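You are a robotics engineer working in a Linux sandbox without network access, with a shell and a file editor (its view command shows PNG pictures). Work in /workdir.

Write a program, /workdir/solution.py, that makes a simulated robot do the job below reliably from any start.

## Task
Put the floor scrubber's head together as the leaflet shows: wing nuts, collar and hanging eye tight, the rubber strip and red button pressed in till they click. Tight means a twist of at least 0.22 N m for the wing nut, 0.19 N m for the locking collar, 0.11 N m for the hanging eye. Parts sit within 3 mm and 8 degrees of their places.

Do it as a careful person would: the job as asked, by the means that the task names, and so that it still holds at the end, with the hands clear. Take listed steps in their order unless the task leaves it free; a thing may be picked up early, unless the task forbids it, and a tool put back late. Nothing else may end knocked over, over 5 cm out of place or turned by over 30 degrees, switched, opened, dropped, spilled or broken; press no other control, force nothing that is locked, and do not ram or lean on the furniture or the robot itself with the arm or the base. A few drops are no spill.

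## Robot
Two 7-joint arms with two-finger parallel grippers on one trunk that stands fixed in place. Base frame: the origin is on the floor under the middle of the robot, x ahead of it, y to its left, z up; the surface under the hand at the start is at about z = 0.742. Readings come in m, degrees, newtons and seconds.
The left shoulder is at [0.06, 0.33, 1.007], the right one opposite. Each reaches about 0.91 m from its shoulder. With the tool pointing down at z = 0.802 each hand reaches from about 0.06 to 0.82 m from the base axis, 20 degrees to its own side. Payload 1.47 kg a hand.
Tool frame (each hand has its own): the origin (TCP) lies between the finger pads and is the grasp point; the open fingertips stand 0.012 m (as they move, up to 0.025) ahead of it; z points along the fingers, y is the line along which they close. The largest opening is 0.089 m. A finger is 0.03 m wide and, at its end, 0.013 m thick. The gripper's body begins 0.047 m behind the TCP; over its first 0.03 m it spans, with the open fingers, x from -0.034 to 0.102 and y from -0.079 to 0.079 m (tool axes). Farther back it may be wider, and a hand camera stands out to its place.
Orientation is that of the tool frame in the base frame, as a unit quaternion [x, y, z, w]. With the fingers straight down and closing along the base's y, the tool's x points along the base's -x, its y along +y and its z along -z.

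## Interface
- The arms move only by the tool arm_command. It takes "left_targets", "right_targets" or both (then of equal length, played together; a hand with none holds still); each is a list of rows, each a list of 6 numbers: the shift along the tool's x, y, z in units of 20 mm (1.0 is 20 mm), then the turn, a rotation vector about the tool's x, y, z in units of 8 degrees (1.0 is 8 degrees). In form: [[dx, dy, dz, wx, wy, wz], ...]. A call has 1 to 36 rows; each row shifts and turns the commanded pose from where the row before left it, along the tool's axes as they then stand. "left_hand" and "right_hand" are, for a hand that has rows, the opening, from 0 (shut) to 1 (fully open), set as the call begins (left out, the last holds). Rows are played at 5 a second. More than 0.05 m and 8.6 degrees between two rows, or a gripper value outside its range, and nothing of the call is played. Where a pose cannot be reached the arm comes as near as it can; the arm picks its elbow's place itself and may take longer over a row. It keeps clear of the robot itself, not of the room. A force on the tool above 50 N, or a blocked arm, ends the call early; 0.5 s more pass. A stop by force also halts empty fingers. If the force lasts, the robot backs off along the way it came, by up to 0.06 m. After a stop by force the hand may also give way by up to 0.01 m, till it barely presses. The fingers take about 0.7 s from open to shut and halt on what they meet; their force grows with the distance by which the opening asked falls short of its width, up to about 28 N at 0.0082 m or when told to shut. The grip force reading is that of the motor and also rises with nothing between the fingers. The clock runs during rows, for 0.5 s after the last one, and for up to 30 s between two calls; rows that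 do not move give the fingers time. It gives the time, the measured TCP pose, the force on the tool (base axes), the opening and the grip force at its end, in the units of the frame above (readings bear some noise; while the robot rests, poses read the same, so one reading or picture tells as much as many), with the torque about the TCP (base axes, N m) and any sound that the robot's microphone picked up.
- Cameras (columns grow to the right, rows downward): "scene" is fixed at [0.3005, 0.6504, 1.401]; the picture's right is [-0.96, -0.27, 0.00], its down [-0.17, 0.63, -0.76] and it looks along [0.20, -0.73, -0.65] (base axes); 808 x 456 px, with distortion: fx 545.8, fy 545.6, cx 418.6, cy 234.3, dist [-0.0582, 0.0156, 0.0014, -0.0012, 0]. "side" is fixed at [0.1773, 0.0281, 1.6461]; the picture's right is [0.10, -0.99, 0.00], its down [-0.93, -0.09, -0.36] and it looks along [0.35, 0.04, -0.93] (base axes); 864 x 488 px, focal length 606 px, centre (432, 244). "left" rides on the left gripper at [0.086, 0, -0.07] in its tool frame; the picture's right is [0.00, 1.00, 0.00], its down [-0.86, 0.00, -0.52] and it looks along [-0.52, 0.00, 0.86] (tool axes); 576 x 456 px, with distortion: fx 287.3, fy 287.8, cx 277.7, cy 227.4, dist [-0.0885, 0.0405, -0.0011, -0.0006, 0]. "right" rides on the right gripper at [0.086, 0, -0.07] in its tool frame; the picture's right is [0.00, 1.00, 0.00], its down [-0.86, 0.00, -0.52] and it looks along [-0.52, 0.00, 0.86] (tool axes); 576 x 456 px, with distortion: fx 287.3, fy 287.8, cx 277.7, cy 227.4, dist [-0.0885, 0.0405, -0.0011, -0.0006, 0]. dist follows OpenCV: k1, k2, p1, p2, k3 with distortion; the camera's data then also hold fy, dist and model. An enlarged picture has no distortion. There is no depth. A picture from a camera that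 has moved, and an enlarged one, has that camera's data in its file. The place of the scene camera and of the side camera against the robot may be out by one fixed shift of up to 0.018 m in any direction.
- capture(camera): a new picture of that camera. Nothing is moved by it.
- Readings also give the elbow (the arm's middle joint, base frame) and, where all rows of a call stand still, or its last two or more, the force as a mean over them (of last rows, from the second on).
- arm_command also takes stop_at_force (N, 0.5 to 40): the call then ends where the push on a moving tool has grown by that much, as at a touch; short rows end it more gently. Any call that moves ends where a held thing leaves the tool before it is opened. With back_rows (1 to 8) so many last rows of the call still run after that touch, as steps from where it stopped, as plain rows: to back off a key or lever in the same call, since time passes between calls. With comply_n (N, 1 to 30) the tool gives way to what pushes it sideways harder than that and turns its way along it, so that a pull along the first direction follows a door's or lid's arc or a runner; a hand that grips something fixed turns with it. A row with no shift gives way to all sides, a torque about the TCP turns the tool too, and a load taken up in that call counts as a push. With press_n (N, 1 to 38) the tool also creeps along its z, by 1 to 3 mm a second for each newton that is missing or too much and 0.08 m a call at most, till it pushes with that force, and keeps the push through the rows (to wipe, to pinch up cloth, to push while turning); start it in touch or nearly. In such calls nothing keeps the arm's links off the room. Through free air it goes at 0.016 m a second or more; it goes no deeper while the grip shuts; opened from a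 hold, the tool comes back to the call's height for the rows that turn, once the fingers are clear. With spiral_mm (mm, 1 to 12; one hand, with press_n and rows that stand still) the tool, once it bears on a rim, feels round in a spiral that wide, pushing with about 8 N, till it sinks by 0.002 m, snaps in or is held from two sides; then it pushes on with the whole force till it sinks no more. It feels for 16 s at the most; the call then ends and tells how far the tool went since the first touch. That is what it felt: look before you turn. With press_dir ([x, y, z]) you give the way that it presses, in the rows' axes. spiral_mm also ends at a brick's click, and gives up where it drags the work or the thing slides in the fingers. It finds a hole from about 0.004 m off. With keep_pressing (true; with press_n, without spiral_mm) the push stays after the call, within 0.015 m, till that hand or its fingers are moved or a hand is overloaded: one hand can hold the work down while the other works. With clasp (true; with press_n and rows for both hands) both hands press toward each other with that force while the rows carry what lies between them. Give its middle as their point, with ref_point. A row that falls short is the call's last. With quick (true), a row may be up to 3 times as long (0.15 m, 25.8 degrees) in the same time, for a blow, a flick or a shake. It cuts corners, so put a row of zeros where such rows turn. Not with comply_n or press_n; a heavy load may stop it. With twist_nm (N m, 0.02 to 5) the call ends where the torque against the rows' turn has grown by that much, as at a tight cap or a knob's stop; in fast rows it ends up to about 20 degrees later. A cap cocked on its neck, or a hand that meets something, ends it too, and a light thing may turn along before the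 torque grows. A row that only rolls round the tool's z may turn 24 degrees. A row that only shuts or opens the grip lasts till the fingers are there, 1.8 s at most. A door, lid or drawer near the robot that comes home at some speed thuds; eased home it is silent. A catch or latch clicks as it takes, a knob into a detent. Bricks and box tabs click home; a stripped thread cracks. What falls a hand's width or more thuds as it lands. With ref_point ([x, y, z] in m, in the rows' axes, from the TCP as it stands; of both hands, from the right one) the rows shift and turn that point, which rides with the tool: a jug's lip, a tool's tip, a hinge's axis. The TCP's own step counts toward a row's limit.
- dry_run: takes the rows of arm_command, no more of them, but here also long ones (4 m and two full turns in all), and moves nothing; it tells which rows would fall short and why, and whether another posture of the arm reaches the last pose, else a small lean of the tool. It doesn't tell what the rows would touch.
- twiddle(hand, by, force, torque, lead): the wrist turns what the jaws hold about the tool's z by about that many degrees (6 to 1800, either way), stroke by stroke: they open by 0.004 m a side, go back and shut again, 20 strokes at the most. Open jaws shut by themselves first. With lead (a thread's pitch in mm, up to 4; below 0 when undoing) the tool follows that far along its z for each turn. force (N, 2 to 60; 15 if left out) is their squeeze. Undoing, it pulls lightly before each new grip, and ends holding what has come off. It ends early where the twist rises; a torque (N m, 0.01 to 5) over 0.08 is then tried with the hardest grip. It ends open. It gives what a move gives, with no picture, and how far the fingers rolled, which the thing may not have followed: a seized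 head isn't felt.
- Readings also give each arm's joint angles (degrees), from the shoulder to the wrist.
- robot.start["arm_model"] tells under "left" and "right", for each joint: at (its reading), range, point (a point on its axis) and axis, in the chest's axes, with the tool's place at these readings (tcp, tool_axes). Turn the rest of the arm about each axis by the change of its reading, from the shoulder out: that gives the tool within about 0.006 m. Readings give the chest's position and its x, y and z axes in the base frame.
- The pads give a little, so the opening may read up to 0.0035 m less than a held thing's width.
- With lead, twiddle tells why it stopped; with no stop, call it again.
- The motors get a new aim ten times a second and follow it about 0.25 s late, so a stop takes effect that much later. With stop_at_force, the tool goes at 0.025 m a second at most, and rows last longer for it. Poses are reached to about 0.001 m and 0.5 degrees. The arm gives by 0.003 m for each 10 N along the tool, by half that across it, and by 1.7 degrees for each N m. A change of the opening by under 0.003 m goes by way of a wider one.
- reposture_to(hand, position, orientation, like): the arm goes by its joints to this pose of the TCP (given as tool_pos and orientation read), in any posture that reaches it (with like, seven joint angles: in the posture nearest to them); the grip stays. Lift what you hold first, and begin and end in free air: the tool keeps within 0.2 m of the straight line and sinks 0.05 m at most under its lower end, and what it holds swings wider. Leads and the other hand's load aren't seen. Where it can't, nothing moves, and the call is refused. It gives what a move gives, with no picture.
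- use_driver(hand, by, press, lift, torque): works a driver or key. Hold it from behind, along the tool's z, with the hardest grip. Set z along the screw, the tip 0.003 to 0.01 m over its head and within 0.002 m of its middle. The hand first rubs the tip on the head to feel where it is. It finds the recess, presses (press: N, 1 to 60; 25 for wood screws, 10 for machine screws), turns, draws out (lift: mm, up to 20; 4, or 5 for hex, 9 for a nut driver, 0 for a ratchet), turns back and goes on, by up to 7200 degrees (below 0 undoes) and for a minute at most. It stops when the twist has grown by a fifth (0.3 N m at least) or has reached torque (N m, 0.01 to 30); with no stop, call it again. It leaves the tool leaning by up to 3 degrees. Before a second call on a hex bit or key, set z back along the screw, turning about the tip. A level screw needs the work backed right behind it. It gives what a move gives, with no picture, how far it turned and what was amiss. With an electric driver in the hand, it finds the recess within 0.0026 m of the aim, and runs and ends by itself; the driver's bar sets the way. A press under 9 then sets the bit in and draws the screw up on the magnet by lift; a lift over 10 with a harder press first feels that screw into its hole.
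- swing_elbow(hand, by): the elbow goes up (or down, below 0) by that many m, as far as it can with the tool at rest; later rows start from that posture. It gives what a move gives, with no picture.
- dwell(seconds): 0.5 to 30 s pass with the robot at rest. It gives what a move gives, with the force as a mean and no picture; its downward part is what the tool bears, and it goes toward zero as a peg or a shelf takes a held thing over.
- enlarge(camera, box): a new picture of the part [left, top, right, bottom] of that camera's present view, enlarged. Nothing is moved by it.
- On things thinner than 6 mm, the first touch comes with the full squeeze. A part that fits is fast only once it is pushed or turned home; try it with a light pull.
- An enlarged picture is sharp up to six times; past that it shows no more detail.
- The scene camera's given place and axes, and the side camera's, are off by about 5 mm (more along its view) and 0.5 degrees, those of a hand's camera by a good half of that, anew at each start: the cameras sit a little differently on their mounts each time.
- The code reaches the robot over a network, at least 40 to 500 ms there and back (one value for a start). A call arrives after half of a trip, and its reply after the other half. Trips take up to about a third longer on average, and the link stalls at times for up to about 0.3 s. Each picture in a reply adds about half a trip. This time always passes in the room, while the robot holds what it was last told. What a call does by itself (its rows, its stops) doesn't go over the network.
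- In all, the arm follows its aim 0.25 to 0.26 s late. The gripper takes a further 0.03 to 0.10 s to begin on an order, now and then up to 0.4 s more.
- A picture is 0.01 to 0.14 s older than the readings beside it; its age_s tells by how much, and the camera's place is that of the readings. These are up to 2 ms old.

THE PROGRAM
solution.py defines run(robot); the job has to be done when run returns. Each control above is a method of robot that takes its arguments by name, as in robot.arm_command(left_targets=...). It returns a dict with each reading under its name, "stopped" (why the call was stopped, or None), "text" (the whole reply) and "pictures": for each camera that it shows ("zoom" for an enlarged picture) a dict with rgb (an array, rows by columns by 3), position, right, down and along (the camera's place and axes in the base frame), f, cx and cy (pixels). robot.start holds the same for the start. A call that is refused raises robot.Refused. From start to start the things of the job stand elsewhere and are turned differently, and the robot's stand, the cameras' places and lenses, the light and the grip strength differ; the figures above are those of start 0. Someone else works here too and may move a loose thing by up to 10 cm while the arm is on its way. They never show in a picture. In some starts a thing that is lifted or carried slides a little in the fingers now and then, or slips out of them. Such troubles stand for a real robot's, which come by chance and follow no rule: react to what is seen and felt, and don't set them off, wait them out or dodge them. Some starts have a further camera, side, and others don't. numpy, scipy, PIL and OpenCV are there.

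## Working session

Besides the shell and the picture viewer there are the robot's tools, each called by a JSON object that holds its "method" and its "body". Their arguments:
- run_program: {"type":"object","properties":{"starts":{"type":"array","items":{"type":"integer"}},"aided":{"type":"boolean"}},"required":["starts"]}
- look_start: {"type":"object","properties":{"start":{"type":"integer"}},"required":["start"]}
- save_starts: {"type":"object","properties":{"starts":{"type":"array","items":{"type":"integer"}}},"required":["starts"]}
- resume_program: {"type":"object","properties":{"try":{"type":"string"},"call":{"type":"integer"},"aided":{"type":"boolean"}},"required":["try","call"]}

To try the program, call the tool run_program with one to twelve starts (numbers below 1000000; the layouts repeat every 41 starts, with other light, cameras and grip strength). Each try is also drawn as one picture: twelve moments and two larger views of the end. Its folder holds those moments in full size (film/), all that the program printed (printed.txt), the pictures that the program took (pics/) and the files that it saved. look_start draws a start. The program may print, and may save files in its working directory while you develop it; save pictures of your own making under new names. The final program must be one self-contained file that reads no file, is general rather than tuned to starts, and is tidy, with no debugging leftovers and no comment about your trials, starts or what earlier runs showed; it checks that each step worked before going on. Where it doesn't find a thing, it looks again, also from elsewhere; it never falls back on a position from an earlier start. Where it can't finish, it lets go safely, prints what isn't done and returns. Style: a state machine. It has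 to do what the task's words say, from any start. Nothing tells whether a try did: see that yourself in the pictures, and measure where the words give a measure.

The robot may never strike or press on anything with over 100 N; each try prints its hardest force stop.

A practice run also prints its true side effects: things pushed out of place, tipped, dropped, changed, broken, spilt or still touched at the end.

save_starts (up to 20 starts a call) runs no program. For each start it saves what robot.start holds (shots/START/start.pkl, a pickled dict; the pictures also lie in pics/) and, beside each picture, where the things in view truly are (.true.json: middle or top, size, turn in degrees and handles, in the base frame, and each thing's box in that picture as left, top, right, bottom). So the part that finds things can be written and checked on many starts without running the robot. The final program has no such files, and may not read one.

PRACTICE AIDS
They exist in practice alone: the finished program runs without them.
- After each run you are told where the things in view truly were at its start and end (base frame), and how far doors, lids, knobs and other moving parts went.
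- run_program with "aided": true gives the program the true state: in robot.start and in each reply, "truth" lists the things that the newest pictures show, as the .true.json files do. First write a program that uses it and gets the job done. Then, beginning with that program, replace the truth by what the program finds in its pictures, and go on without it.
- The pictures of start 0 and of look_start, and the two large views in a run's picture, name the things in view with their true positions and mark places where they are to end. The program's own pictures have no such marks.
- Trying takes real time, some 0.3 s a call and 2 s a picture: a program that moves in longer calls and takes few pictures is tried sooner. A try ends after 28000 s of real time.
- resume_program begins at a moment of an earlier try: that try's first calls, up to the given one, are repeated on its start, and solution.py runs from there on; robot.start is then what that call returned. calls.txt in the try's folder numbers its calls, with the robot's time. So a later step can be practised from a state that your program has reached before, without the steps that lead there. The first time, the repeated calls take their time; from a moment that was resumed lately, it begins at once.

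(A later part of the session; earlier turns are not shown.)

```bash
cd /workdir && ls && wc -l src/*.py
```

```text
__pycache__
cal0.py
dev.py
exp.py
lib.py
mont.py
pics
rect.py
runs
shapefit.py
shots
show.py
solution.py
src
start0
t.py
t2.py
tab.py
tsurvey.py
v
   81 src/p10_geometry.py
  135 src/p20_shapes.py
  200 src/p30_vision.py
  132 src/p35_search.py
  166 src/p40_arm.py
  714 total
```

```bash
cd /workdir && cat src/p10_geometry.py src/p20_shapes.py
```

```text
import itertools

import cv2
import numpy as np
from numpy.lib.stride_tricks import sliding_window_view
from scipy.optimize import least_squares
from scipy.spatial.transform import Rotation

MM = 1e-3
X, Y, Z = np.eye(3)


# ---------------------------------------------------------------- geometry

def unit(v):
    v = np.asarray(v, float)
    return v / (np.linalg.norm(v, axis=-1, keepdims=True) + 1e-12)


def turn(axis, degrees):
    return Rotation.from_rotvec(unit(axis) * np.radians(degrees)).as_matrix()


def heading(v):
    return float(np.degrees(np.arctan2(v[1], v[0])))


def angle(a, b):
    return float(np.degrees(np.arccos(np.clip(unit(a) @ unit(b), -1, 1))))


def wrap(degrees, period=360.0):
    return (degrees + period / 2) % period - period / 2


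def swing(a, b):
    """The shortest rotation that takes direction a to direction b."""
    axis = np.cross(a, b)
    return turn(axis if np.linalg.norm(axis) > 1e-9 else np.cross(a, [0.6, 0.8, 0.1]), angle(a, b))


class Pose:
    """A rigid frame: `a @ b` chains two frames, `a(points)` maps points out of the frame."""

    def __init__(self, p=(0, 0, 0), R=None):
        self.p = np.array(p, float)
        self.R = np.eye(3) if R is None else np.array(R, float)

    def __matmul__(self, other):
        return Pose(self(other.p), self.R @ other.R)

    def __call__(self, points):
        return np.asarray(points, float) @ self.R.T + self.p

    @property
    def inv(self):
        return Pose(-self.R.T @ self.p, self.R.T)

    @property
    def axis(self):
        return self.R[:, 2]

    def shifted(self, v):
        return Pose(self.p + v, self.R)

    def turned(self, R, about=None):
        about = self.p if about is None else about
        return Pose(about + R @ (self.p - about), R @ self.R)

    def nudged(self, step):
        """Shifted by step[:3] and turned by the rotation vector step[3:], both in the outer axes."""
        return Pose(self.p + step[:3], Rotation.from_rotvec(step[3:]).as_matrix() @ self.R)

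    def gap(self, other):
        """Distance in m and angle in degrees to another frame."""
        return (float(np.linalg.norm(other.p - self.p)),
                float(np.degrees(Rotation.from_matrix(self.R.T @ other.R).magnitude())))

    def towards(self, other, share):
        spin = Rotation.from_matrix(other.R @ self.R.T).as_rotvec()
        return self.nudged(share * np.r_[other.p - self.p, spin])


# ---------------------------------------------------------------- shapes of the parts (mm)

def lathe(profile, sides=32):
    """Faces of a solid of revolution about z; its (radius, height) profile runs anticlockwise."""
    rim = [(np.cos(a), np.sin(a)) for a in np.linspace(0, 2 * np.pi, sides + 1)]
    faces = []
    for (r0, z0), (r1, z1) in zip(profile, profile[1:] + profile[:1]):
        for (c0, s0), (c1, s1) in zip(rim, rim[1:]) if r0 or r1 else []:
            face = [(r0 * c0, r0 * s0, z0), (r0 * c1, r0 * s1, z0), (r1 * c1, r1 * s1, z1), (r1 * c0, r1 * s0, z1)]
            faces.append(np.array(face[1:] if not r0 else face[:3] if not r1 else face))
    return faces


def prism(outline, z0, z1):
    """Faces of a convex, anticlockwise outline drawn out from z0 to z1."""
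    sides = [[(*a, z0), (*b, z0), (*b, z1), (*a, z1)] for a, b in zip(outline, outline[1:] + outline[:1])]
    return [np.array(f, float) for f in sides + [[(*a, z1) for a in outline], [(*a, z0) for a in outline[::-1]]]]


def rectangle(x0, x1, y0, y1):
    return [(x0, y0), (x1, y0), (x1, y1), (x0, y1)]


def circle(x, y, r, sides=24):
    return [(x + r * np.cos(a), y + r * np.sin(a)) for a in np.arange(sides) * 2 * np.pi / sides]


def placed(faces, p=(0, 0, 0), R=None):
    return [Pose(p, R)(f) for f in faces]


class Shape:
    """Points along the edges of a solid, from which its outline in any view is picked.

    `openings` are (outline, height) pairs: the rims of holes in a face that looks up.
    """

    def __init__(self, faces, spacing, openings=()):
        edges, triangles = {}, []
        for f in faces:
            normal = unit(np.cross(f[1] - f[0], f[2] - f[0]))
            triangles += [f[[0, i, i + 1]] for i in range(1, len(f) - 1)]
            for a, b in zip(f, np.roll(f, -1, 0)):
                key = frozenset((tuple(a.round(4) + 0), tuple(b.round(4) + 0)))
                edges.setdefault(key, [a, b, spacing]).append(normal)
        lines = [(*e, e[3] @ e[4] < 0.82) for e in edges.values() if len(e) == 5 and e[3] @ e[4] < 0.9999]
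        for outline, z in openings:
            ring = np.array([(*a, z) for a in outline])
            lines += [(a, b, spacing, Z, Z, True) for a, b in zip(ring, np.roll(ring, -1, 0))]
        rows = []
        for a, b, step, n1, n2, sharp in lines:
            count = max(1, round(np.linalg.norm(b - a) / step))
            stretch = (b - a) / count * MM
            rows += [np.r_[a * MM + stretch * (i + 0.5), stretch, n1, n2, sharp] for i in range(count)]
        rows = np.array(rows)
        self.points, self.stretches, self.n1, self.n2 = np.split(rows[:, :12], 4, axis=1)
        self.sharp = rows[:, 12] > 0
        self.triangles = np.array(triangles) * MM
        self.centre = (self.points.min(0) + self.points.max(0)) / 2
        self.radius = float(np.linalg.norm(self.points - self.centre, axis=1).max())
        self.corners = np.unique(self.triangles.reshape(-1, 3).round(6), axis=0)
        self.skin = self.sprinkle(30)

    def sprinkle(self, count):
        """So many points spread evenly over the surface."""
        a, b, c = self.triangles.transpose(1, 0, 2)
        area = np.cumsum(np.linalg.norm(np.cross(b - a, c - a), axis=1))
        k = np.searchsorted(area, (np.arange(count) + 0.5) / count * area[-1])
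        u, v = (np.arange(count)[:, None] * [0.7549, 0.5698] + 0.5).T[..., None] % 1
        return a[k] + np.sqrt(u) * ((b - a)[k] + v * (c - b)[k])

    def hides(self, eye, points):
        """Which of the points the solid hides from the eye, all in its own frame."""
        a, b, c = (self.triangles[:, i] - eye for i in range(3))
        normal = np.cross(b - a, c - a)
        depth = np.einsum('ij,ij->i', normal, a)
        front = depth < 0
        a, b, c, normal, depth = a[front], b[front], c[front], normal[front], depth[front]
        rays = points - eye
        rays = (rays - 0.3 * MM * unit(rays)).T
        hit = normal @ rays < depth[:, None]
        for u, v in ((a, b), (b, c), (c, a)):
            hit &= np.cross(u, v) @ rays <= 0
        return hit.any(0)

    def facing(self, eye):
        """Indices of the edge points that would show from the eye if nothing hid them."""
        sight = eye - self.points
        f1, f2 = np.einsum('ij,ij->i', self.n1, sight) > 0, np.einsum('ij,ij->i', self.n2, sight) > 0
        return np.flatnonzero((f1 != f2) | (self.sharp & f1))

    def outline(self, eye):
        index = self.facing(eye)
        return index[~self.hides(eye, self.points[index])]


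ON_EDGE = turn(X, 90)
STUDS = [(-60, -7), (60, -7)]
EYE_HOLE, BUTTON_HOLE, SLOT_Y = (-118, -7), (118, -7), 21
STUD = lathe([(0, 0), (2.95, 0), (2.95, 18.7), (2, 20.1), (0, 20.1)], 16)
WING = placed(prism([(6, 1), (16.8, 12.7), (16.3, 18.8), (12, 19.8), (4.3, 8.6)], -1.4, 1.4), R=ON_EDGE)

BLOCK = Shape(prism(rectangle(-135, 135, -28.9, 28.9), -22.5, 0) + [f for s in STUDS for f in placed(STUD, (*s, 0))],
              2.0, [(circle(*EYE_HOLE, 2.95), 0), (circle(*BUTTON_HOLE, 5.37), 0),
                    (rectangle(-100.3, 100.3, SLOT_Y - 3.33, SLOT_Y + 3.33), 0)])
PLATE = Shape(prism(rectangle(-73.9, 73.9, -16.9, 16.9), 0, 4.9)
              + lathe([(15, 4.9), (15, 42.9), (13.9, 44), (12.4, 44), (12.4, 4.9)]),
              2.0, [(circle(x, 0, 3.7), 4.9) for x in (-60, 60)])
NUT = Shape(lathe([(3.35, 0), (6.9, 0), (5.6, 9.9), (3.35, 9.9)], 24) + WING + placed(WING, R=turn(Z, 180)), 1.0)
COLLET = Shape(lathe([(9.5, 0), (11.55, 0), (11.55, 12), (15.1, 12), (13.2, 21), (9.5, 21)]), 1.5)
COLLAR = Shape(lathe([(16, 0), (20, 0), (20, 20.5), (18.5, 22), (11.5, 22), (11.5, 18.5), (16, 18.5)]), 1.5)
EYE = Shape(lathe([(0, 0), (2.2, 0), (2.2, 8.5), (6, 8.5), (6, 10.7), (0, 10.7)], 16)
            + placed(lathe(circle(10.55, 0, 2.25, 16)), (0, 0, 23.5), ON_EDGE), 1.5)
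BUTTON = Shape(lathe([(0, 0), (5, 0), (5, 8), (9, 8), (9, 16.4), (8.55, 17.5), (7.5, 18.1), (0, 18.1)]), 1.5)
BOARD = Shape(prism(rectangle(-110, 110, -225, 225), -4, 0) + prism(rectangle(-73, -44, -146.5, -117.5), 0, 11)
              + prism(rectangle(-70.5, -46.5, -204, -180), 0, 11),
              3.0, [(circle(x, y, 3.8), 0) for x in (-101.5, 101.5) for y in (-216.5, 216.5)])
STRIP = Shape(placed(prism([(-2.9, 0), (2.9, 0), (2.9, 24.6), (1.15, 32), (-1.15, 32), (-2.9, 24.6)], -100, 100),
                     R=turn(Z, 90) @ ON_EDGE), 2.5)

# One finger: its frame lies in the middle of the pad's front edge, z along the tool and y away from the other pad.
FINGER = Shape(prism(rectangle(-15.6, 15.6, -0.2, 7.8), -40, 0.6) + prism(rectangle(-10, 10, 7, 14.5), -45, -7)
               + prism(rectangle(-16, 16, 0, 32), -75, -35), 10.0)


def fingertip(width):
    """How far the fingertips stand ahead of the tool's point at this opening."""
    return np.sqrt(0.055 ** 2 - (width / 2 - 0.009) ** 2) - 0.030


def fingers(width):
    """The frames of the two fingers on the tool."""
    return [Pose((0, side * width / 2, fingertip(width)), turn(Z, 90 - 90 * side)) for side in (1, -1)]
```

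```bash
cd /workdir && cat src/p30_vision.py
```

```text
# ---------------------------------------------------------------- pictures and model fitting

class View:
    """An undistorted picture, with the tool's frame when it was taken and the camera's frame on the tool."""

    def __init__(self, picture, tool, mount):
        self.tool, self.mount = tool, mount
        self.wood = np.array([0.14, 0.19])
        self.rgb = picture['rgb']
        self.f, self.centre = picture['f'], np.array([picture['cx'], picture['cy']]) - 0.5
        self.size = np.array(self.rgb.shape[1::-1])
        self.blind = []
        self._slopes = self._tones = None

    @property
    def camera(self):
        return self.tool @ self.mount

    def project(self, points):
        q = self.camera.inv(points)
        return q[..., :2] / np.maximum(q[..., 2:], 1e-3) * self.f + self.centre

    def rays(self, pixels):
        q = (np.asarray(pixels, float) - self.centre) / self.f
        return np.concatenate([q, np.ones_like(q[..., :1])], -1) @ self.camera.R.T

    def on_level(self, pixels, z):
        rays, eye = self.rays(pixels), self.camera.p
        return eye + rays * (z - eye[2]) / rays[..., 2:]

    def scale(self, point):
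        """Pixels for each metre at that point."""
        return self.f / max(self.camera.inv(point)[2], 0.02)

    def sees(self, points, others=()):
        """Which points lie in the picture, hidden neither by the fingers nor by other (shape, pose) pairs."""
        pixels = self.project(points)
        seen = np.all((pixels > 3) & (pixels < self.size - 4), axis=-1)
        columns, rows = pixels[seen].astype(int).T
        seen[seen] = self.rgb[rows, columns].any(1)
        for shape, pose in [*self.blind, *others]:
            if seen.any():
                seen[seen] = ~shape.hides(pose.inv(self.camera.p), pose.inv(points[seen]))
        return seen

    def slopes(self):
        """Colour gradients along the columns and rows, of the logarithm so that shade matters little."""
        if self._slopes is None:
            image = cv2.GaussianBlur(np.log(self.rgb.astype(np.float32) + 25), (0, 0), 0.8)
            self._slopes = [cv2.Scharr(image, -1, dx, 1 - dx, scale=1 / 32) for dx in (1, 0)]
        return self._slopes

    def tones(self):
        """Brightness, redness and yellowness of each pixel, against those of the wooden board."""
        if self._tones is None:
            r, g, b = np.log(self.rgb.astype(np.float32) + 8).transpose(2, 0, 1)
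            tones = np.dstack([(r + g + b) / 3, r - g - self.wood[0], g - b - self.wood[1]]).astype(np.float32)
            some = tones[::8, ::8]
            tones[..., 0] -= np.average(some[..., 0], weights=np.exp(-(some[..., 1:] ** 2).sum(2) / 0.003) + 1e-4)
            self._tones = tones
        return self._tones

    def tones_at(self, points):
        pixels = self.project(points).astype(np.float32)
        return cv2.remap(self.tones(), pixels[None], None, cv2.INTER_LINEAR, borderMode=cv2.BORDER_REPLICATE)[0]

    def contour(self, shape, pose, others=()):
        """The shape's visible edge points, with their pixels, normals and drawn lengths in the picture."""
        index = shape.outline(pose.inv(self.camera.p))
        index = index[self.sees(pose(shape.points[index]), others)]
        points = pose(shape.points[index])
        pixels = self.project(points)
        along = self.project(points + shape.stretches[index] @ pose.R.T) - pixels
        return points, pixels, unit(along[:, ::-1] * [1, -1]), np.linalg.norm(along, axis=1)

    def edge_profiles(self, pixels, normals, reach):
        """How clearly an edge crosses each normal (0 to 1, and raw), pixel by pixel to both sides."""
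        steps = np.arange(-reach, reach + 1)
        line = pixels[:, None] + steps[:, None] * normals[:, None]
        tangents = normals[:, ::-1] * [1, -1]
        gx, gy = (sum(cv2.remap(g, (line + k * tangents[:, None]).astype(np.float32), None, cv2.INTER_LINEAR)
                      for k in (-1.5, 0, 1.5)) / 3 for g in self.slopes())
        across = np.linalg.norm(gx * normals[:, None, :1] + gy * normals[:, None, 1:], axis=2)
        whole = np.sqrt((gx ** 2 + gy ** 2).sum(2)) + 1e-6
        return across ** 2 / (across ** 2 + EDGE_CONTRAST ** 2) * (across / whole) ** 8, across

    def edge_offsets(self, pixels, normals, spread):
        """For each contour point the way to the likeliest edge, in pixels, and how clear that edge is."""
        reach = int(np.ceil(2.5 * spread)) + 1
        clear, raw = self.edge_profiles(pixels, normals, reach)
        steps = np.arange(1 - reach, reach)
        before, here, after = raw[:, :-2], raw[:, 1:-1], raw[:, 2:]
        merit = clear[:, 1:-1] * ((here >= before) & (here > after))
        best = (merit * here ** 0.25 * np.exp(-0.5 * (steps / spread) ** 2)).argmax(1)
        pick = np.arange(len(pixels)), best
        fine = 0.5 * (before - after)[pick] / np.minimum((before - 2 * here + after)[pick], -1e-9)
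        return steps[best] + np.clip(fine, -0.5, 0.5), merit[pick]


EDGE_CONTRAST = 0.025
FREE = np.eye(6)
LEVEL = FREE[[0, 1, 5]]
UPRIGHT = FREE[[0, 1, 2, 5]]


def measure_edges(view, shape, pose, spread, others=()):
    """Matches of a shape's contour with the picture: points, pixels' normals, offsets in pixels and weights."""
    points, pixels, normals, lengths = view.contour(shape, pose, others)
    if len(points) < 5:
        return None
    spread = max(spread * view.scale(pose(shape.centre)), 1.2)
    offsets, clear = view.edge_offsets(pixels, normals, spread)
    return points, normals, offsets, lengths / lengths.mean() * clear / (1 + (offsets / spread) ** 2) ** 2


def pixel_slopes(view, points, normals):
    """How far each contour pixel moves along its normal for a shift of its point."""
    camera = view.camera
    q = camera.inv(points)
    inner = np.c_[normals, -np.einsum('ij,ij->i', normals, q[:, :2]) / q[:, 2]]
    return (inner * view.f / q[:, 2:]) @ camera.R.T


def fit(shape, pose, views, freedom=FREE, spreads=(2.0, 1.2, 0.7, 0.4, 0.25, 0.15), others=()):
    """Draws the shape onto the edges in the views; `freedom` lists the ways in which it may move."""
    basis = np.array(freedom, float).T * np.repeat([1, 1 / shape.radius], 3)[:, None]
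    for spread in np.repeat(spreads, 2):
        centre = pose(shape.centre)
        H, g = np.zeros((6, 6)), np.zeros(6)
        for view in views:
            found = measure_edges(view, shape, pose, spread * MM, others)
            if found:
                points, normals, offsets, weights = found
                slopes = pixel_slopes(view, points, normals)
                J = np.c_[slopes, np.cross(points - centre, slopes)]
                H += J.T @ (J * weights[:, None])
                g += J.T @ (offsets * weights)
        H = basis.T @ H @ basis
        step = basis @ np.linalg.solve(H + np.eye(len(H)) * (1e-3 * np.trace(H) / len(H) + 1), basis.T @ g)
        pose = pose.turned(Rotation.from_rotvec(step[3:]).as_matrix(), centre).shifted(step[:3])
    return pose


def all_round(values, normals, weights):
    """The weighted mean of values along a contour, lowered where only edges of one direction bear it out."""
    weights = weights / weights.sum()
    sizes, axes = np.linalg.eigh((normals.T * weights) @ normals)
    u, v = (normals @ axes / np.sqrt(sizes + 0.01)).T
    mean, c, s = np.tensordot(np.array([u * u + v * v, u * u - v * v, 2 * u * v]) * weights / 2, values, 1)
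    return mean - 0.6 * np.hypot(c, s)


def agreement(shape, pose, views, others=(), slack=0.2 * MM):
    """About the share of the shape's visible contour that lies on edges in the views."""
    shares, weights = [0.0], [0.3 * shape.radius]
    for view in views:
        points, pixels, normals, lengths = view.contour(shape, pose, others)
        if len(points) >= 5:
            scale = view.scale(pose(shape.centre))
            spread = max(slack * scale, 1.0)
            offsets, clear = view.edge_offsets(pixels, normals, spread)
            shares.append(all_round(clear * np.exp(-0.5 * (offsets / spread) ** 2), normals, lengths))
            weights.append(lengths.sum() / scale)
    return float(np.average(shares, weights=weights))


def calibrate(shape, guesses, views):
    """Fits a level shape and the camera's frame on the tool together, from a first fit in each view; gives both."""
    first, start = views[0].mount, guesses[0]
    leeway = np.r_[20 * MM, 20 * MM, 0.1, np.full(3, 3 * MM), np.full(3, 0.004)]

    def frames(x):
        step = x * leeway
        return start.nudged(np.r_[step[:2], 0, 0, 0, step[2]]), first.nudged(step[3:])

    def misses(x, matches):
        pose, mount = frames(x)
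        rows = [4 * x]
        for view, points, pixels, normals, weights in matches:
            view.mount = mount
            rows.append(((view.project(pose(points)) - pixels) * normals).sum(1) * np.sqrt(weights))
        return np.concatenate(rows)

    x = np.zeros(9)
    for spread in (0.5, 0.7, 0.4, 0.25, 0.15):
        matches = []
        for view, guess in zip(views, guesses):
            found = measure_edges(view, shape, guess, spread * MM)
            if found:
                points, normals, offsets, weights = found
                matches.append((view, guess.inv(points), view.project(points) + offsets[:, None] * normals,
                                normals, weights))
        x = least_squares(misses, x, args=(matches,), loss='soft_l1').x
        pose, mount = frames(x)
        guesses = [pose] * len(views)
        for view in views:
            view.mount = mount
    return pose, mount
```

```bash
cd /workdir && cat src/p35_search.py src/p40_arm.py
```

```text
# ---------------------------------------------------------------- finding things

DIRECTIONS = 12


class Kind:
    """What a thing looks like, and the ways in which it can lie: (tilt about its x, period of its yaw)."""

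    def __init__(self, name, shape, tone, spread, ways, pixel=1.0):
        self.name, self.shape, self.ways, self.pixel = name, shape, ways, pixel * MM
        self.tone, self.spread = np.float32(tone), np.float32(spread)

    def likeness(self, tones):
        return np.exp(-0.5 * (((tones - self.tone) / self.spread) ** 2).sum(-1))

    def stances(self, level):
        """Poses at rest on that level, with the middle over the origin."""
        step = np.degrees(3.2 * self.pixel / self.shape.radius)
        turns = [turn(Z, yaw) @ turn(X, tilt) for tilt, period in self.ways
                 for yaw in np.linspace(0, period, int(period / step) + 1, endpoint=False)]
        return [Pose([*-(R @ self.shape.centre)[:2], level - (self.shape.corners @ R[2]).min()], R) for R in turns]

    def around(self, pose, degrees):
        """The pose, moved over the origin and turned to both sides about the vertical."""
        middle = pose(self.shape.centre)
        count = int(np.radians(degrees) * self.shape.radius / (3 * self.pixel) + 0.9)
        return [pose.turned(turn(Z, yaw), middle).shifted(middle * [-1, -1, 0])
                for yaw in np.linspace(-degrees, degrees, 2 * count + 1) * bool(count)]


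class Overhead:
    """A view redrawn from straight above: one layer for each direction of edge, and one for the kind's colour."""

    def __init__(self, view, kind, low, high, level, others):
        self.view, self.low, self.level, self.pixel = view, low, level, kind.pixel
        xs, ys = (np.arange(a, b + 2 * kind.pixel, kind.pixel) for a, b in zip(low, high))
        grid = np.dstack([*np.meshgrid(xs, ys, indexing='ij'), np.full((len(xs), len(ys)), level)])
        pixels = view.project(grid).astype(np.float32)
        free = view.rgb.any(2).astype(np.uint8)
        for shape, pose in [*view.blind, *others]:
            cv2.fillConvexPoly(free, cv2.convexHull(view.project(pose(shape.corners)).astype(np.int32)), 0)
        self.free = cv2.erode(cv2.remap(free, pixels, None, cv2.INTER_NEAREST), np.ones((5, 5)))
        blur = max(0.5, 0.45 * kind.pixel * view.scale(grid.mean((0, 1))))
        tones = cv2.remap(cv2.GaussianBlur(view.tones(), (0, 0), blur), pixels, None, cv2.INTER_LINEAR)
        gx, gy = (cv2.Scharr(tones * np.float32([1, 2, 2]), -1, dx, 1 - dx, scale=1 / 32) for dx in (0, 1))
        xx, xy, yy = (gx * gx).sum(2), (gx * gy).sum(2), (gy * gy).sum(2)
        layers = []
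        for a in np.arange(DIRECTIONS) * np.pi / DIRECTIONS:
            across = np.float32(np.cos(a) ** 2) * xx + np.float32(np.sin(2 * a)) * xy + np.float32(np.sin(a) ** 2) * yy
            clear = across / (across + 0.03 ** 2) * (across / (xx + yy + 1e-9)) ** 4
            clear = cv2.GaussianBlur(clear, (0, 0), 0.7)
            layers.append(clear - 0.6 * cv2.blur(clear, (11, 11)))
        colour = kind.likeness(tones)
        self.coloured = (colour > 0.5) * self.free
        around = cv2.blur(colour, (2 * int(1.2 * kind.shape.radius / kind.pixel) + 1,) * 2)
        self.layers = np.array(layers + [colour - 0.2 - 0.6 * around], np.float32) * self.free

    def cells(self, points):
        """Where the points show in the layers."""
        eye = self.view.camera.p
        return ((eye + (points - eye) * (self.level - eye[2]) / (points - eye)[:, 2:])[:, :2] - self.low) / self.pixel

    def scores(self, shape, pose, half):
        """How well the shape's edges and its colour match, for each shift of the pose by up to `half` cells."""
        index = shape.facing(pose.inv(self.view.camera.p))
        cells = self.cells(pose(shape.points[index]))
        along = self.cells(pose(shape.points[index] + shape.stretches[index])) - cells
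        drawn = np.cumsum(np.linalg.norm(along, axis=1))
        count = 60 + int(600 * shape.radius)
        some = np.searchsorted(drawn, (np.arange(count) + 0.5) / count * drawn[-1])
        cells, along = cells[some], along[some]
        layer = np.round(np.arctan2(along[:, 0], -along[:, 1]) / np.pi * DIRECTIONS).astype(int) % DIRECTIONS
        windows = sliding_window_view(self.layers, (2 * half + 1, 2 * half + 1), (1, 2))
        edge, skin = (np.clip(np.round(c).astype(int) - half, 0, np.array(windows.shape[1:3]) - 1).T
                      for c in (cells, self.cells(pose(shape.skin))))
        return (all_round(windows[layer, edge[0], edge[1]], unit(along), np.ones(count))
                + 0.3 * windows[-1, skin[0], skin[1]].mean(0))


def search(kind, stances, views, low, high, others=(), count=6):
    """The likeliest poses of a kind whose middle lies between two corners, roughly and best first."""
    shape, low, high = kind.shape, np.asarray(low[:2]), np.asarray(high[:2])
    level = np.mean([stance(shape.points)[:, 2].mean() for stance in stances[:: len(stances) // 5 + 1]])
    margin = shape.radius + 0.03
    sheets = [Overhead(view, kind, low - margin, high + margin, level, others) for view in views]
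    widest = min(0.17 * min(view.camera.p[2] - level for view in views) * kind.pixel / MM, 70 * kind.pixel)
    tiles = np.ceil((high - low) / widest).astype(int)
    half = int(((high - low) / tiles).max() / 2 / kind.pixel) + 1
    found = []
    for tile in np.ndindex(*tiles):
        middle = np.r_[low + (np.array(tile) + 0.5) * (high - low) / tiles, 0]
        i, j = np.round((middle[:2] - low + margin) / kind.pixel).astype(int)
        reach = half + int(0.8 * shape.radius / kind.pixel)
        patch = np.s_[max(i - reach, 0):i + reach, max(j - reach, 0):j + reach]
        useful = [sheet for sheet in sheets if sheet.free[patch].mean() > 0.1]
        if sum(sheet.coloured[patch].sum() for sheet in useful) < 40:
            continue
        for stance in stances:
            scores = sum(sheet.scores(shape, stance.shifted(middle), half) for sheet in useful) / max(len(useful), 1.5)
            best = np.array(np.unravel_index(scores.argmax(), scores.shape))
            found.append((scores.max(), stance.shifted(middle + np.r_[(best - half) * kind.pixel, 0])))
    chosen = []
    for _, pose in sorted(found, key=lambda item: -item[0]):
        if len(chosen) < count and all(np.linalg.norm(pose(shape.centre) - other(shape.centre)) > 0.012
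                                       or angle(pose.axis, other.axis) > 30 for other in chosen):
            chosen.append(pose)
    return chosen


def merit(kind, pose, views, others=()):
    """How well edges and colour in the views bear a pose out, from 0 to 1."""
    skin = pose(kind.shape.skin)
    tones = np.concatenate([view.tones_at(skin)[view.sees(skin, others)] for view in views])
    colour = kind.likeness(tones).mean() if len(tones) else 0.0
    return agreement(kind.shape, pose, views, others, 0.35 * MM) * min(1.0, colour / 0.5)


ROUND = 0
BOARD_KIND = Kind('board', BOARD, (0, 0, 0), (9, 9, 9), [], 2.0)
BLOCK_KIND = Kind('scrubber block', BLOCK, (0.1, 0.05, 0.1), (0.6, 0.12, 0.12), [(0, 360)], 2.5)
PLATE_KIND = Kind('socket plate', PLATE, (-0.4, -0.45, 0.03), (0.7, 0.2, 0.12), [(0, 180), (92.7, 360)], 2.0)
NUT_KIND = Kind('wing nut', NUT, (-0.1, -0.08, -0.14), (0.9, 0.08, 0.08), [(0, 180), (105.5, 360)])
COLLET_KIND = Kind('collet', COLLET, (0.2, -0.1, -0.13), (0.6, 0.08, 0.08),
                   [(0, ROUND), (73.5, 360), (101.9, 360), (180, ROUND)], 1.2)
COLLAR_KIND = Kind('locking collar', COLLAR, (-0.62, -0.1, -0.16), (0.4, 0.08, 0.09),
                   [(0, ROUND), (90, 360), (180, ROUND)], 1.3)
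EYE_KIND = Kind('hanging eye', EYE, (-0.2, 0.1, 0.38), (0.8, 0.13, 0.19), [(0, 180), (98.7, 360)])
BUTTON_KIND = Kind('red button', BUTTON, (-0.3, 0.55, -0.08), (0.7, 0.24, 0.14),
                   [(0, ROUND), (63.4, 360), (90, 360), (180, ROUND)])
STRIP_KIND = Kind('rubber strip', STRIP, (-0.62, -0.09, -0.15), (0.4, 0.08, 0.09), [(0, 180), (90, 360)], 1.8)


# ---------------------------------------------------------------- arms

FULL_OPENING = 0.089
DOWNWARD = np.diag([-1.0, 1.0, -1.0])
STILL = [0.0] * 6
WRIST_BACK, WRIST_ASIDE, ARM_LENGTH = 0.247, 0.076, 0.638
SPIN_LIMIT = 148


def rows_between(start, goal, step, twist=8.0):
    """Rows of arm_command that lead straight from one frame to another."""
    distance, degrees = start.gap(goal)
    count = max(1, int(np.ceil(max(distance / step, degrees / twist) - 1e-6)))
    spin = Rotation.from_matrix(start.R.T @ goal.R).as_rotvec(degrees=True) / count / 8
    return [np.r_[start.towards(goal, i / count).R.T @ (goal.p - start.p) / count / 0.02, spin].tolist()
            for i in range(count)]


class Arm:
    """One arm with its gripper and hand camera.

    Its `spin` is the tool's turn about its own axis, 0 with the camera on the side away from the shoulder.
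    The last joint cannot pass a spin of 180 degrees.
    """

    def __init__(self, robot, side, readings):
        self.robot, self.side, self.readings = robot, side, readings
        self.sign = 1 if side == 'left' else -1
        chest = Pose(readings['chest position'], np.transpose(readings['chest axes']))
        self.shoulder = chest(readings['arm_model'][side]['point'][0])
        self.aim = self.pose
        self.lens = readings['pictures'][side]
        axes = np.transpose([self.lens['right'], self.lens['down'], self.lens['along']])
        self.mount = self.pose.inv @ Pose(self.lens['position'], Rotation.from_matrix(axes).as_matrix())
        self.heard = ''

    def read(self, name):
        return np.array(self.readings[f'{self.side}_{name}'], float)

    @property
    def pose(self):
        return Pose(self.read('tool_pos'), Rotation.from_quat(self.read('orientation')).as_matrix())

    @property
    def width(self):
        return float(self.read('gripper_width'))

    # ---- what the arm can reach

    def frame(self, point, spin, axis=-Z):
        return Pose(point, swing(-Z, axis) @ turn(Z, heading(point - self.shoulder) + spin + 180) @ DOWNWARD)

    def spin(self, tool):
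        return wrap(heading(swing(tool.axis, -Z) @ tool.R[:, 0]) - heading(tool.p - self.shoulder))

    def wrist(self, tool):
        outward = swing(-Z, tool.axis) @ unit((tool.p - self.shoulder) * [1, 1, 0])
        return tool.p - WRIST_BACK * tool.axis - WRIST_ASIDE * outward

    def reaches(self, tool):
        return np.linalg.norm(self.wrist(tool) - self.shoulder) < ARM_LENGTH and abs(self.spin(tool)) < SPIN_LIMIT

    def within_reach(self, point, spin):
        """The tool at the point, leaning outward no more than the arm's length requires."""
        outward = unit((point - self.shoulder) * [1, 1, 0])
        frames = [self.frame(point, spin, outward * np.tan(np.radians(lean)) - Z) for lean in range(0, 50, 5)]
        return next((tool for tool in frames if self.reaches(tool)), frames[-1])

    def route(self, *goals):
        """Frames that lead through the goals without winding the last joint up."""
        start, frames = self.aim, []
        joint = self.sign * self.read('joint angles')[6]
        first = joint + wrap(self.spin(start) - joint)
        for goal in goals:
            last = self.spin(goal)
            count = int(max(abs(last - first), angle(start.axis, goal.axis)) // 45) + 1
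            frames += [self.frame(start.p + (goal.p - start.p) * s, first + (last - first) * s,
                                  unit(start.axis + (goal.axis - start.axis) * s))
                       for s in np.arange(1, count) / count] + [goal]
            start, first = goal, last
        return frames

    def can_follow(self, *goals):
        frames = self.route(*goals)
        rows = [row for a, b in zip((self.aim, *frames), frames) for row in rows_between(a, b, 1.0, 90)]
        return 'fall short' not in self.robot.dry_run(**{f'{self.side}_targets': rows})['text']

    # ---- moving

    def call(self, control, **arguments):
        reply = getattr(self.robot, control)(**arguments)
        self.readings.update(reply)
        self.heard += ''.join(line for line in reply['text'].split('\n') if 'heard' in line)
        return reply

    def play(self, rows, opening=None, **options):
        """Plays rows, in as many calls as it takes; gives the reason why they were stopped, or None."""
        if opening is not None:
            options[f'{self.side}_hand'] = float(np.clip(opening / FULL_OPENING, 0, 1))
        for first in range(0, len(rows), 36):
            stopped = self.call('arm_command', **{f'{self.side}_targets': rows[first:first + 36]}, **options)['stopped']
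            if stopped:
                return stopped
        return None

    def move(self, *goals, step=0.035, rest=1, opening=None, **options):
        """Goes straight through the given frames of the tool."""
        rows = [row for a, b in zip((self.aim, *goals), goals) for row in rows_between(a, b, step)]
        stopped = self.play(rows + [STILL] * rest, opening, **options)
        self.aim = self.pose if stopped or options else goals[-1].towards(self.pose, 0.3)
        return stopped

    def grip(self, opening):
        self.play([STILL], opening)
        return self.width

    def rest(self, seconds=0.5):
        self.call('dwell', seconds=seconds)
        return self.read('mean force')

    # ---- looking

    def enlarge(self, ray, share):
        """That share of the hand camera's picture, around a direction given as x / z and y / z."""
        size = np.array(self.lens['rgb'].shape[1::-1])
        half = size / 2 * np.clip(share, 1 / 6, 1)
        bend = 1 + self.lens['dist'][0] * min(ray @ ray, 2) + self.lens['dist'][1] * min(ray @ ray, 2) ** 2
        middle = np.clip(ray * bend * self.lens['f'] + [self.lens['cx'], self.lens['cy']], half, size - half)
        box = np.r_[middle - half, middle + half].round(2).tolist()
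        return self.call('enlarge', camera=self.side, box=box)['pictures']['zoom']

    def view(self, picture):
        view = View(picture, self.pose, self.mount)
        view.blind = [(FINGER, view.tool @ finger) for finger in fingers(self.width)]
        view.side = self.side
        return view

    def look(self, point, size):
        """An enlarged view that shows `size` m around a point."""
        q = (self.pose @ self.mount).inv(point)
        depth = max(q[2], 0.03)
        return self.view(self.enlarge(q[:2] / depth, size * self.lens['f'] / depth / len(self.lens['rgb'])))

    def scan(self, points, zoom):
        """One view of all the points, pieced together from enlarged pictures and evened out in brightness."""
        q = (self.pose @ self.mount).inv(points)
        rays = q[:, :2] / np.maximum(q[:, 2:], 0.03)
        rays = rays[np.all((rays > [-0.98, -0.8]) & (rays < [1.04, 0.35]), axis=1)]
        tile = 0.97 * np.array(self.lens['rgb'].shape[1::-1]) / self.lens['f'] / zoom
        counts = np.maximum(np.round(np.ptp(rays, axis=0) / tile + 0.3), 1)
        low = np.maximum((rays.min(0) + rays.max(0) - counts * tile) / 2, [-1.0, -0.82])
        places = np.floor((rays - low) / tile)
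        f = zoom * self.lens['f']
        whole = np.zeros((*np.round(counts * tile * f).astype(int)[::-1], 3), np.float32)
        for place in np.unique(places[np.all((places >= 0) & (places < counts), axis=1)], axis=0):
            part = self.enlarge(low + (place + 0.5) * tile, 1 / zoom)
            k = f / part['f']
            onto = np.c_[k * np.eye(2), -k * (np.array([part['cx'], part['cy']]) - 0.5) - low * f - 0.5]
            piece, cover = (cv2.warpAffine(image.astype(np.float32), onto, whole.shape[1::-1])
                            for image in (part['rgb'], np.ones(part['rgb'].shape[:2])))
            shared = (cover > 0.999) & whole.any(2)
            gain = whole[shared].sum(0) / piece[shared].sum(0) if shared.sum() > 300 else 1
            whole[cover > 0.999] = piece[cover > 0.999] * gain
        return self.view({'rgb': whole.clip(0, 255).astype(np.uint8), 'f': f, 'cx': -low[0] * f, 'cy': -low[1] * f})
```

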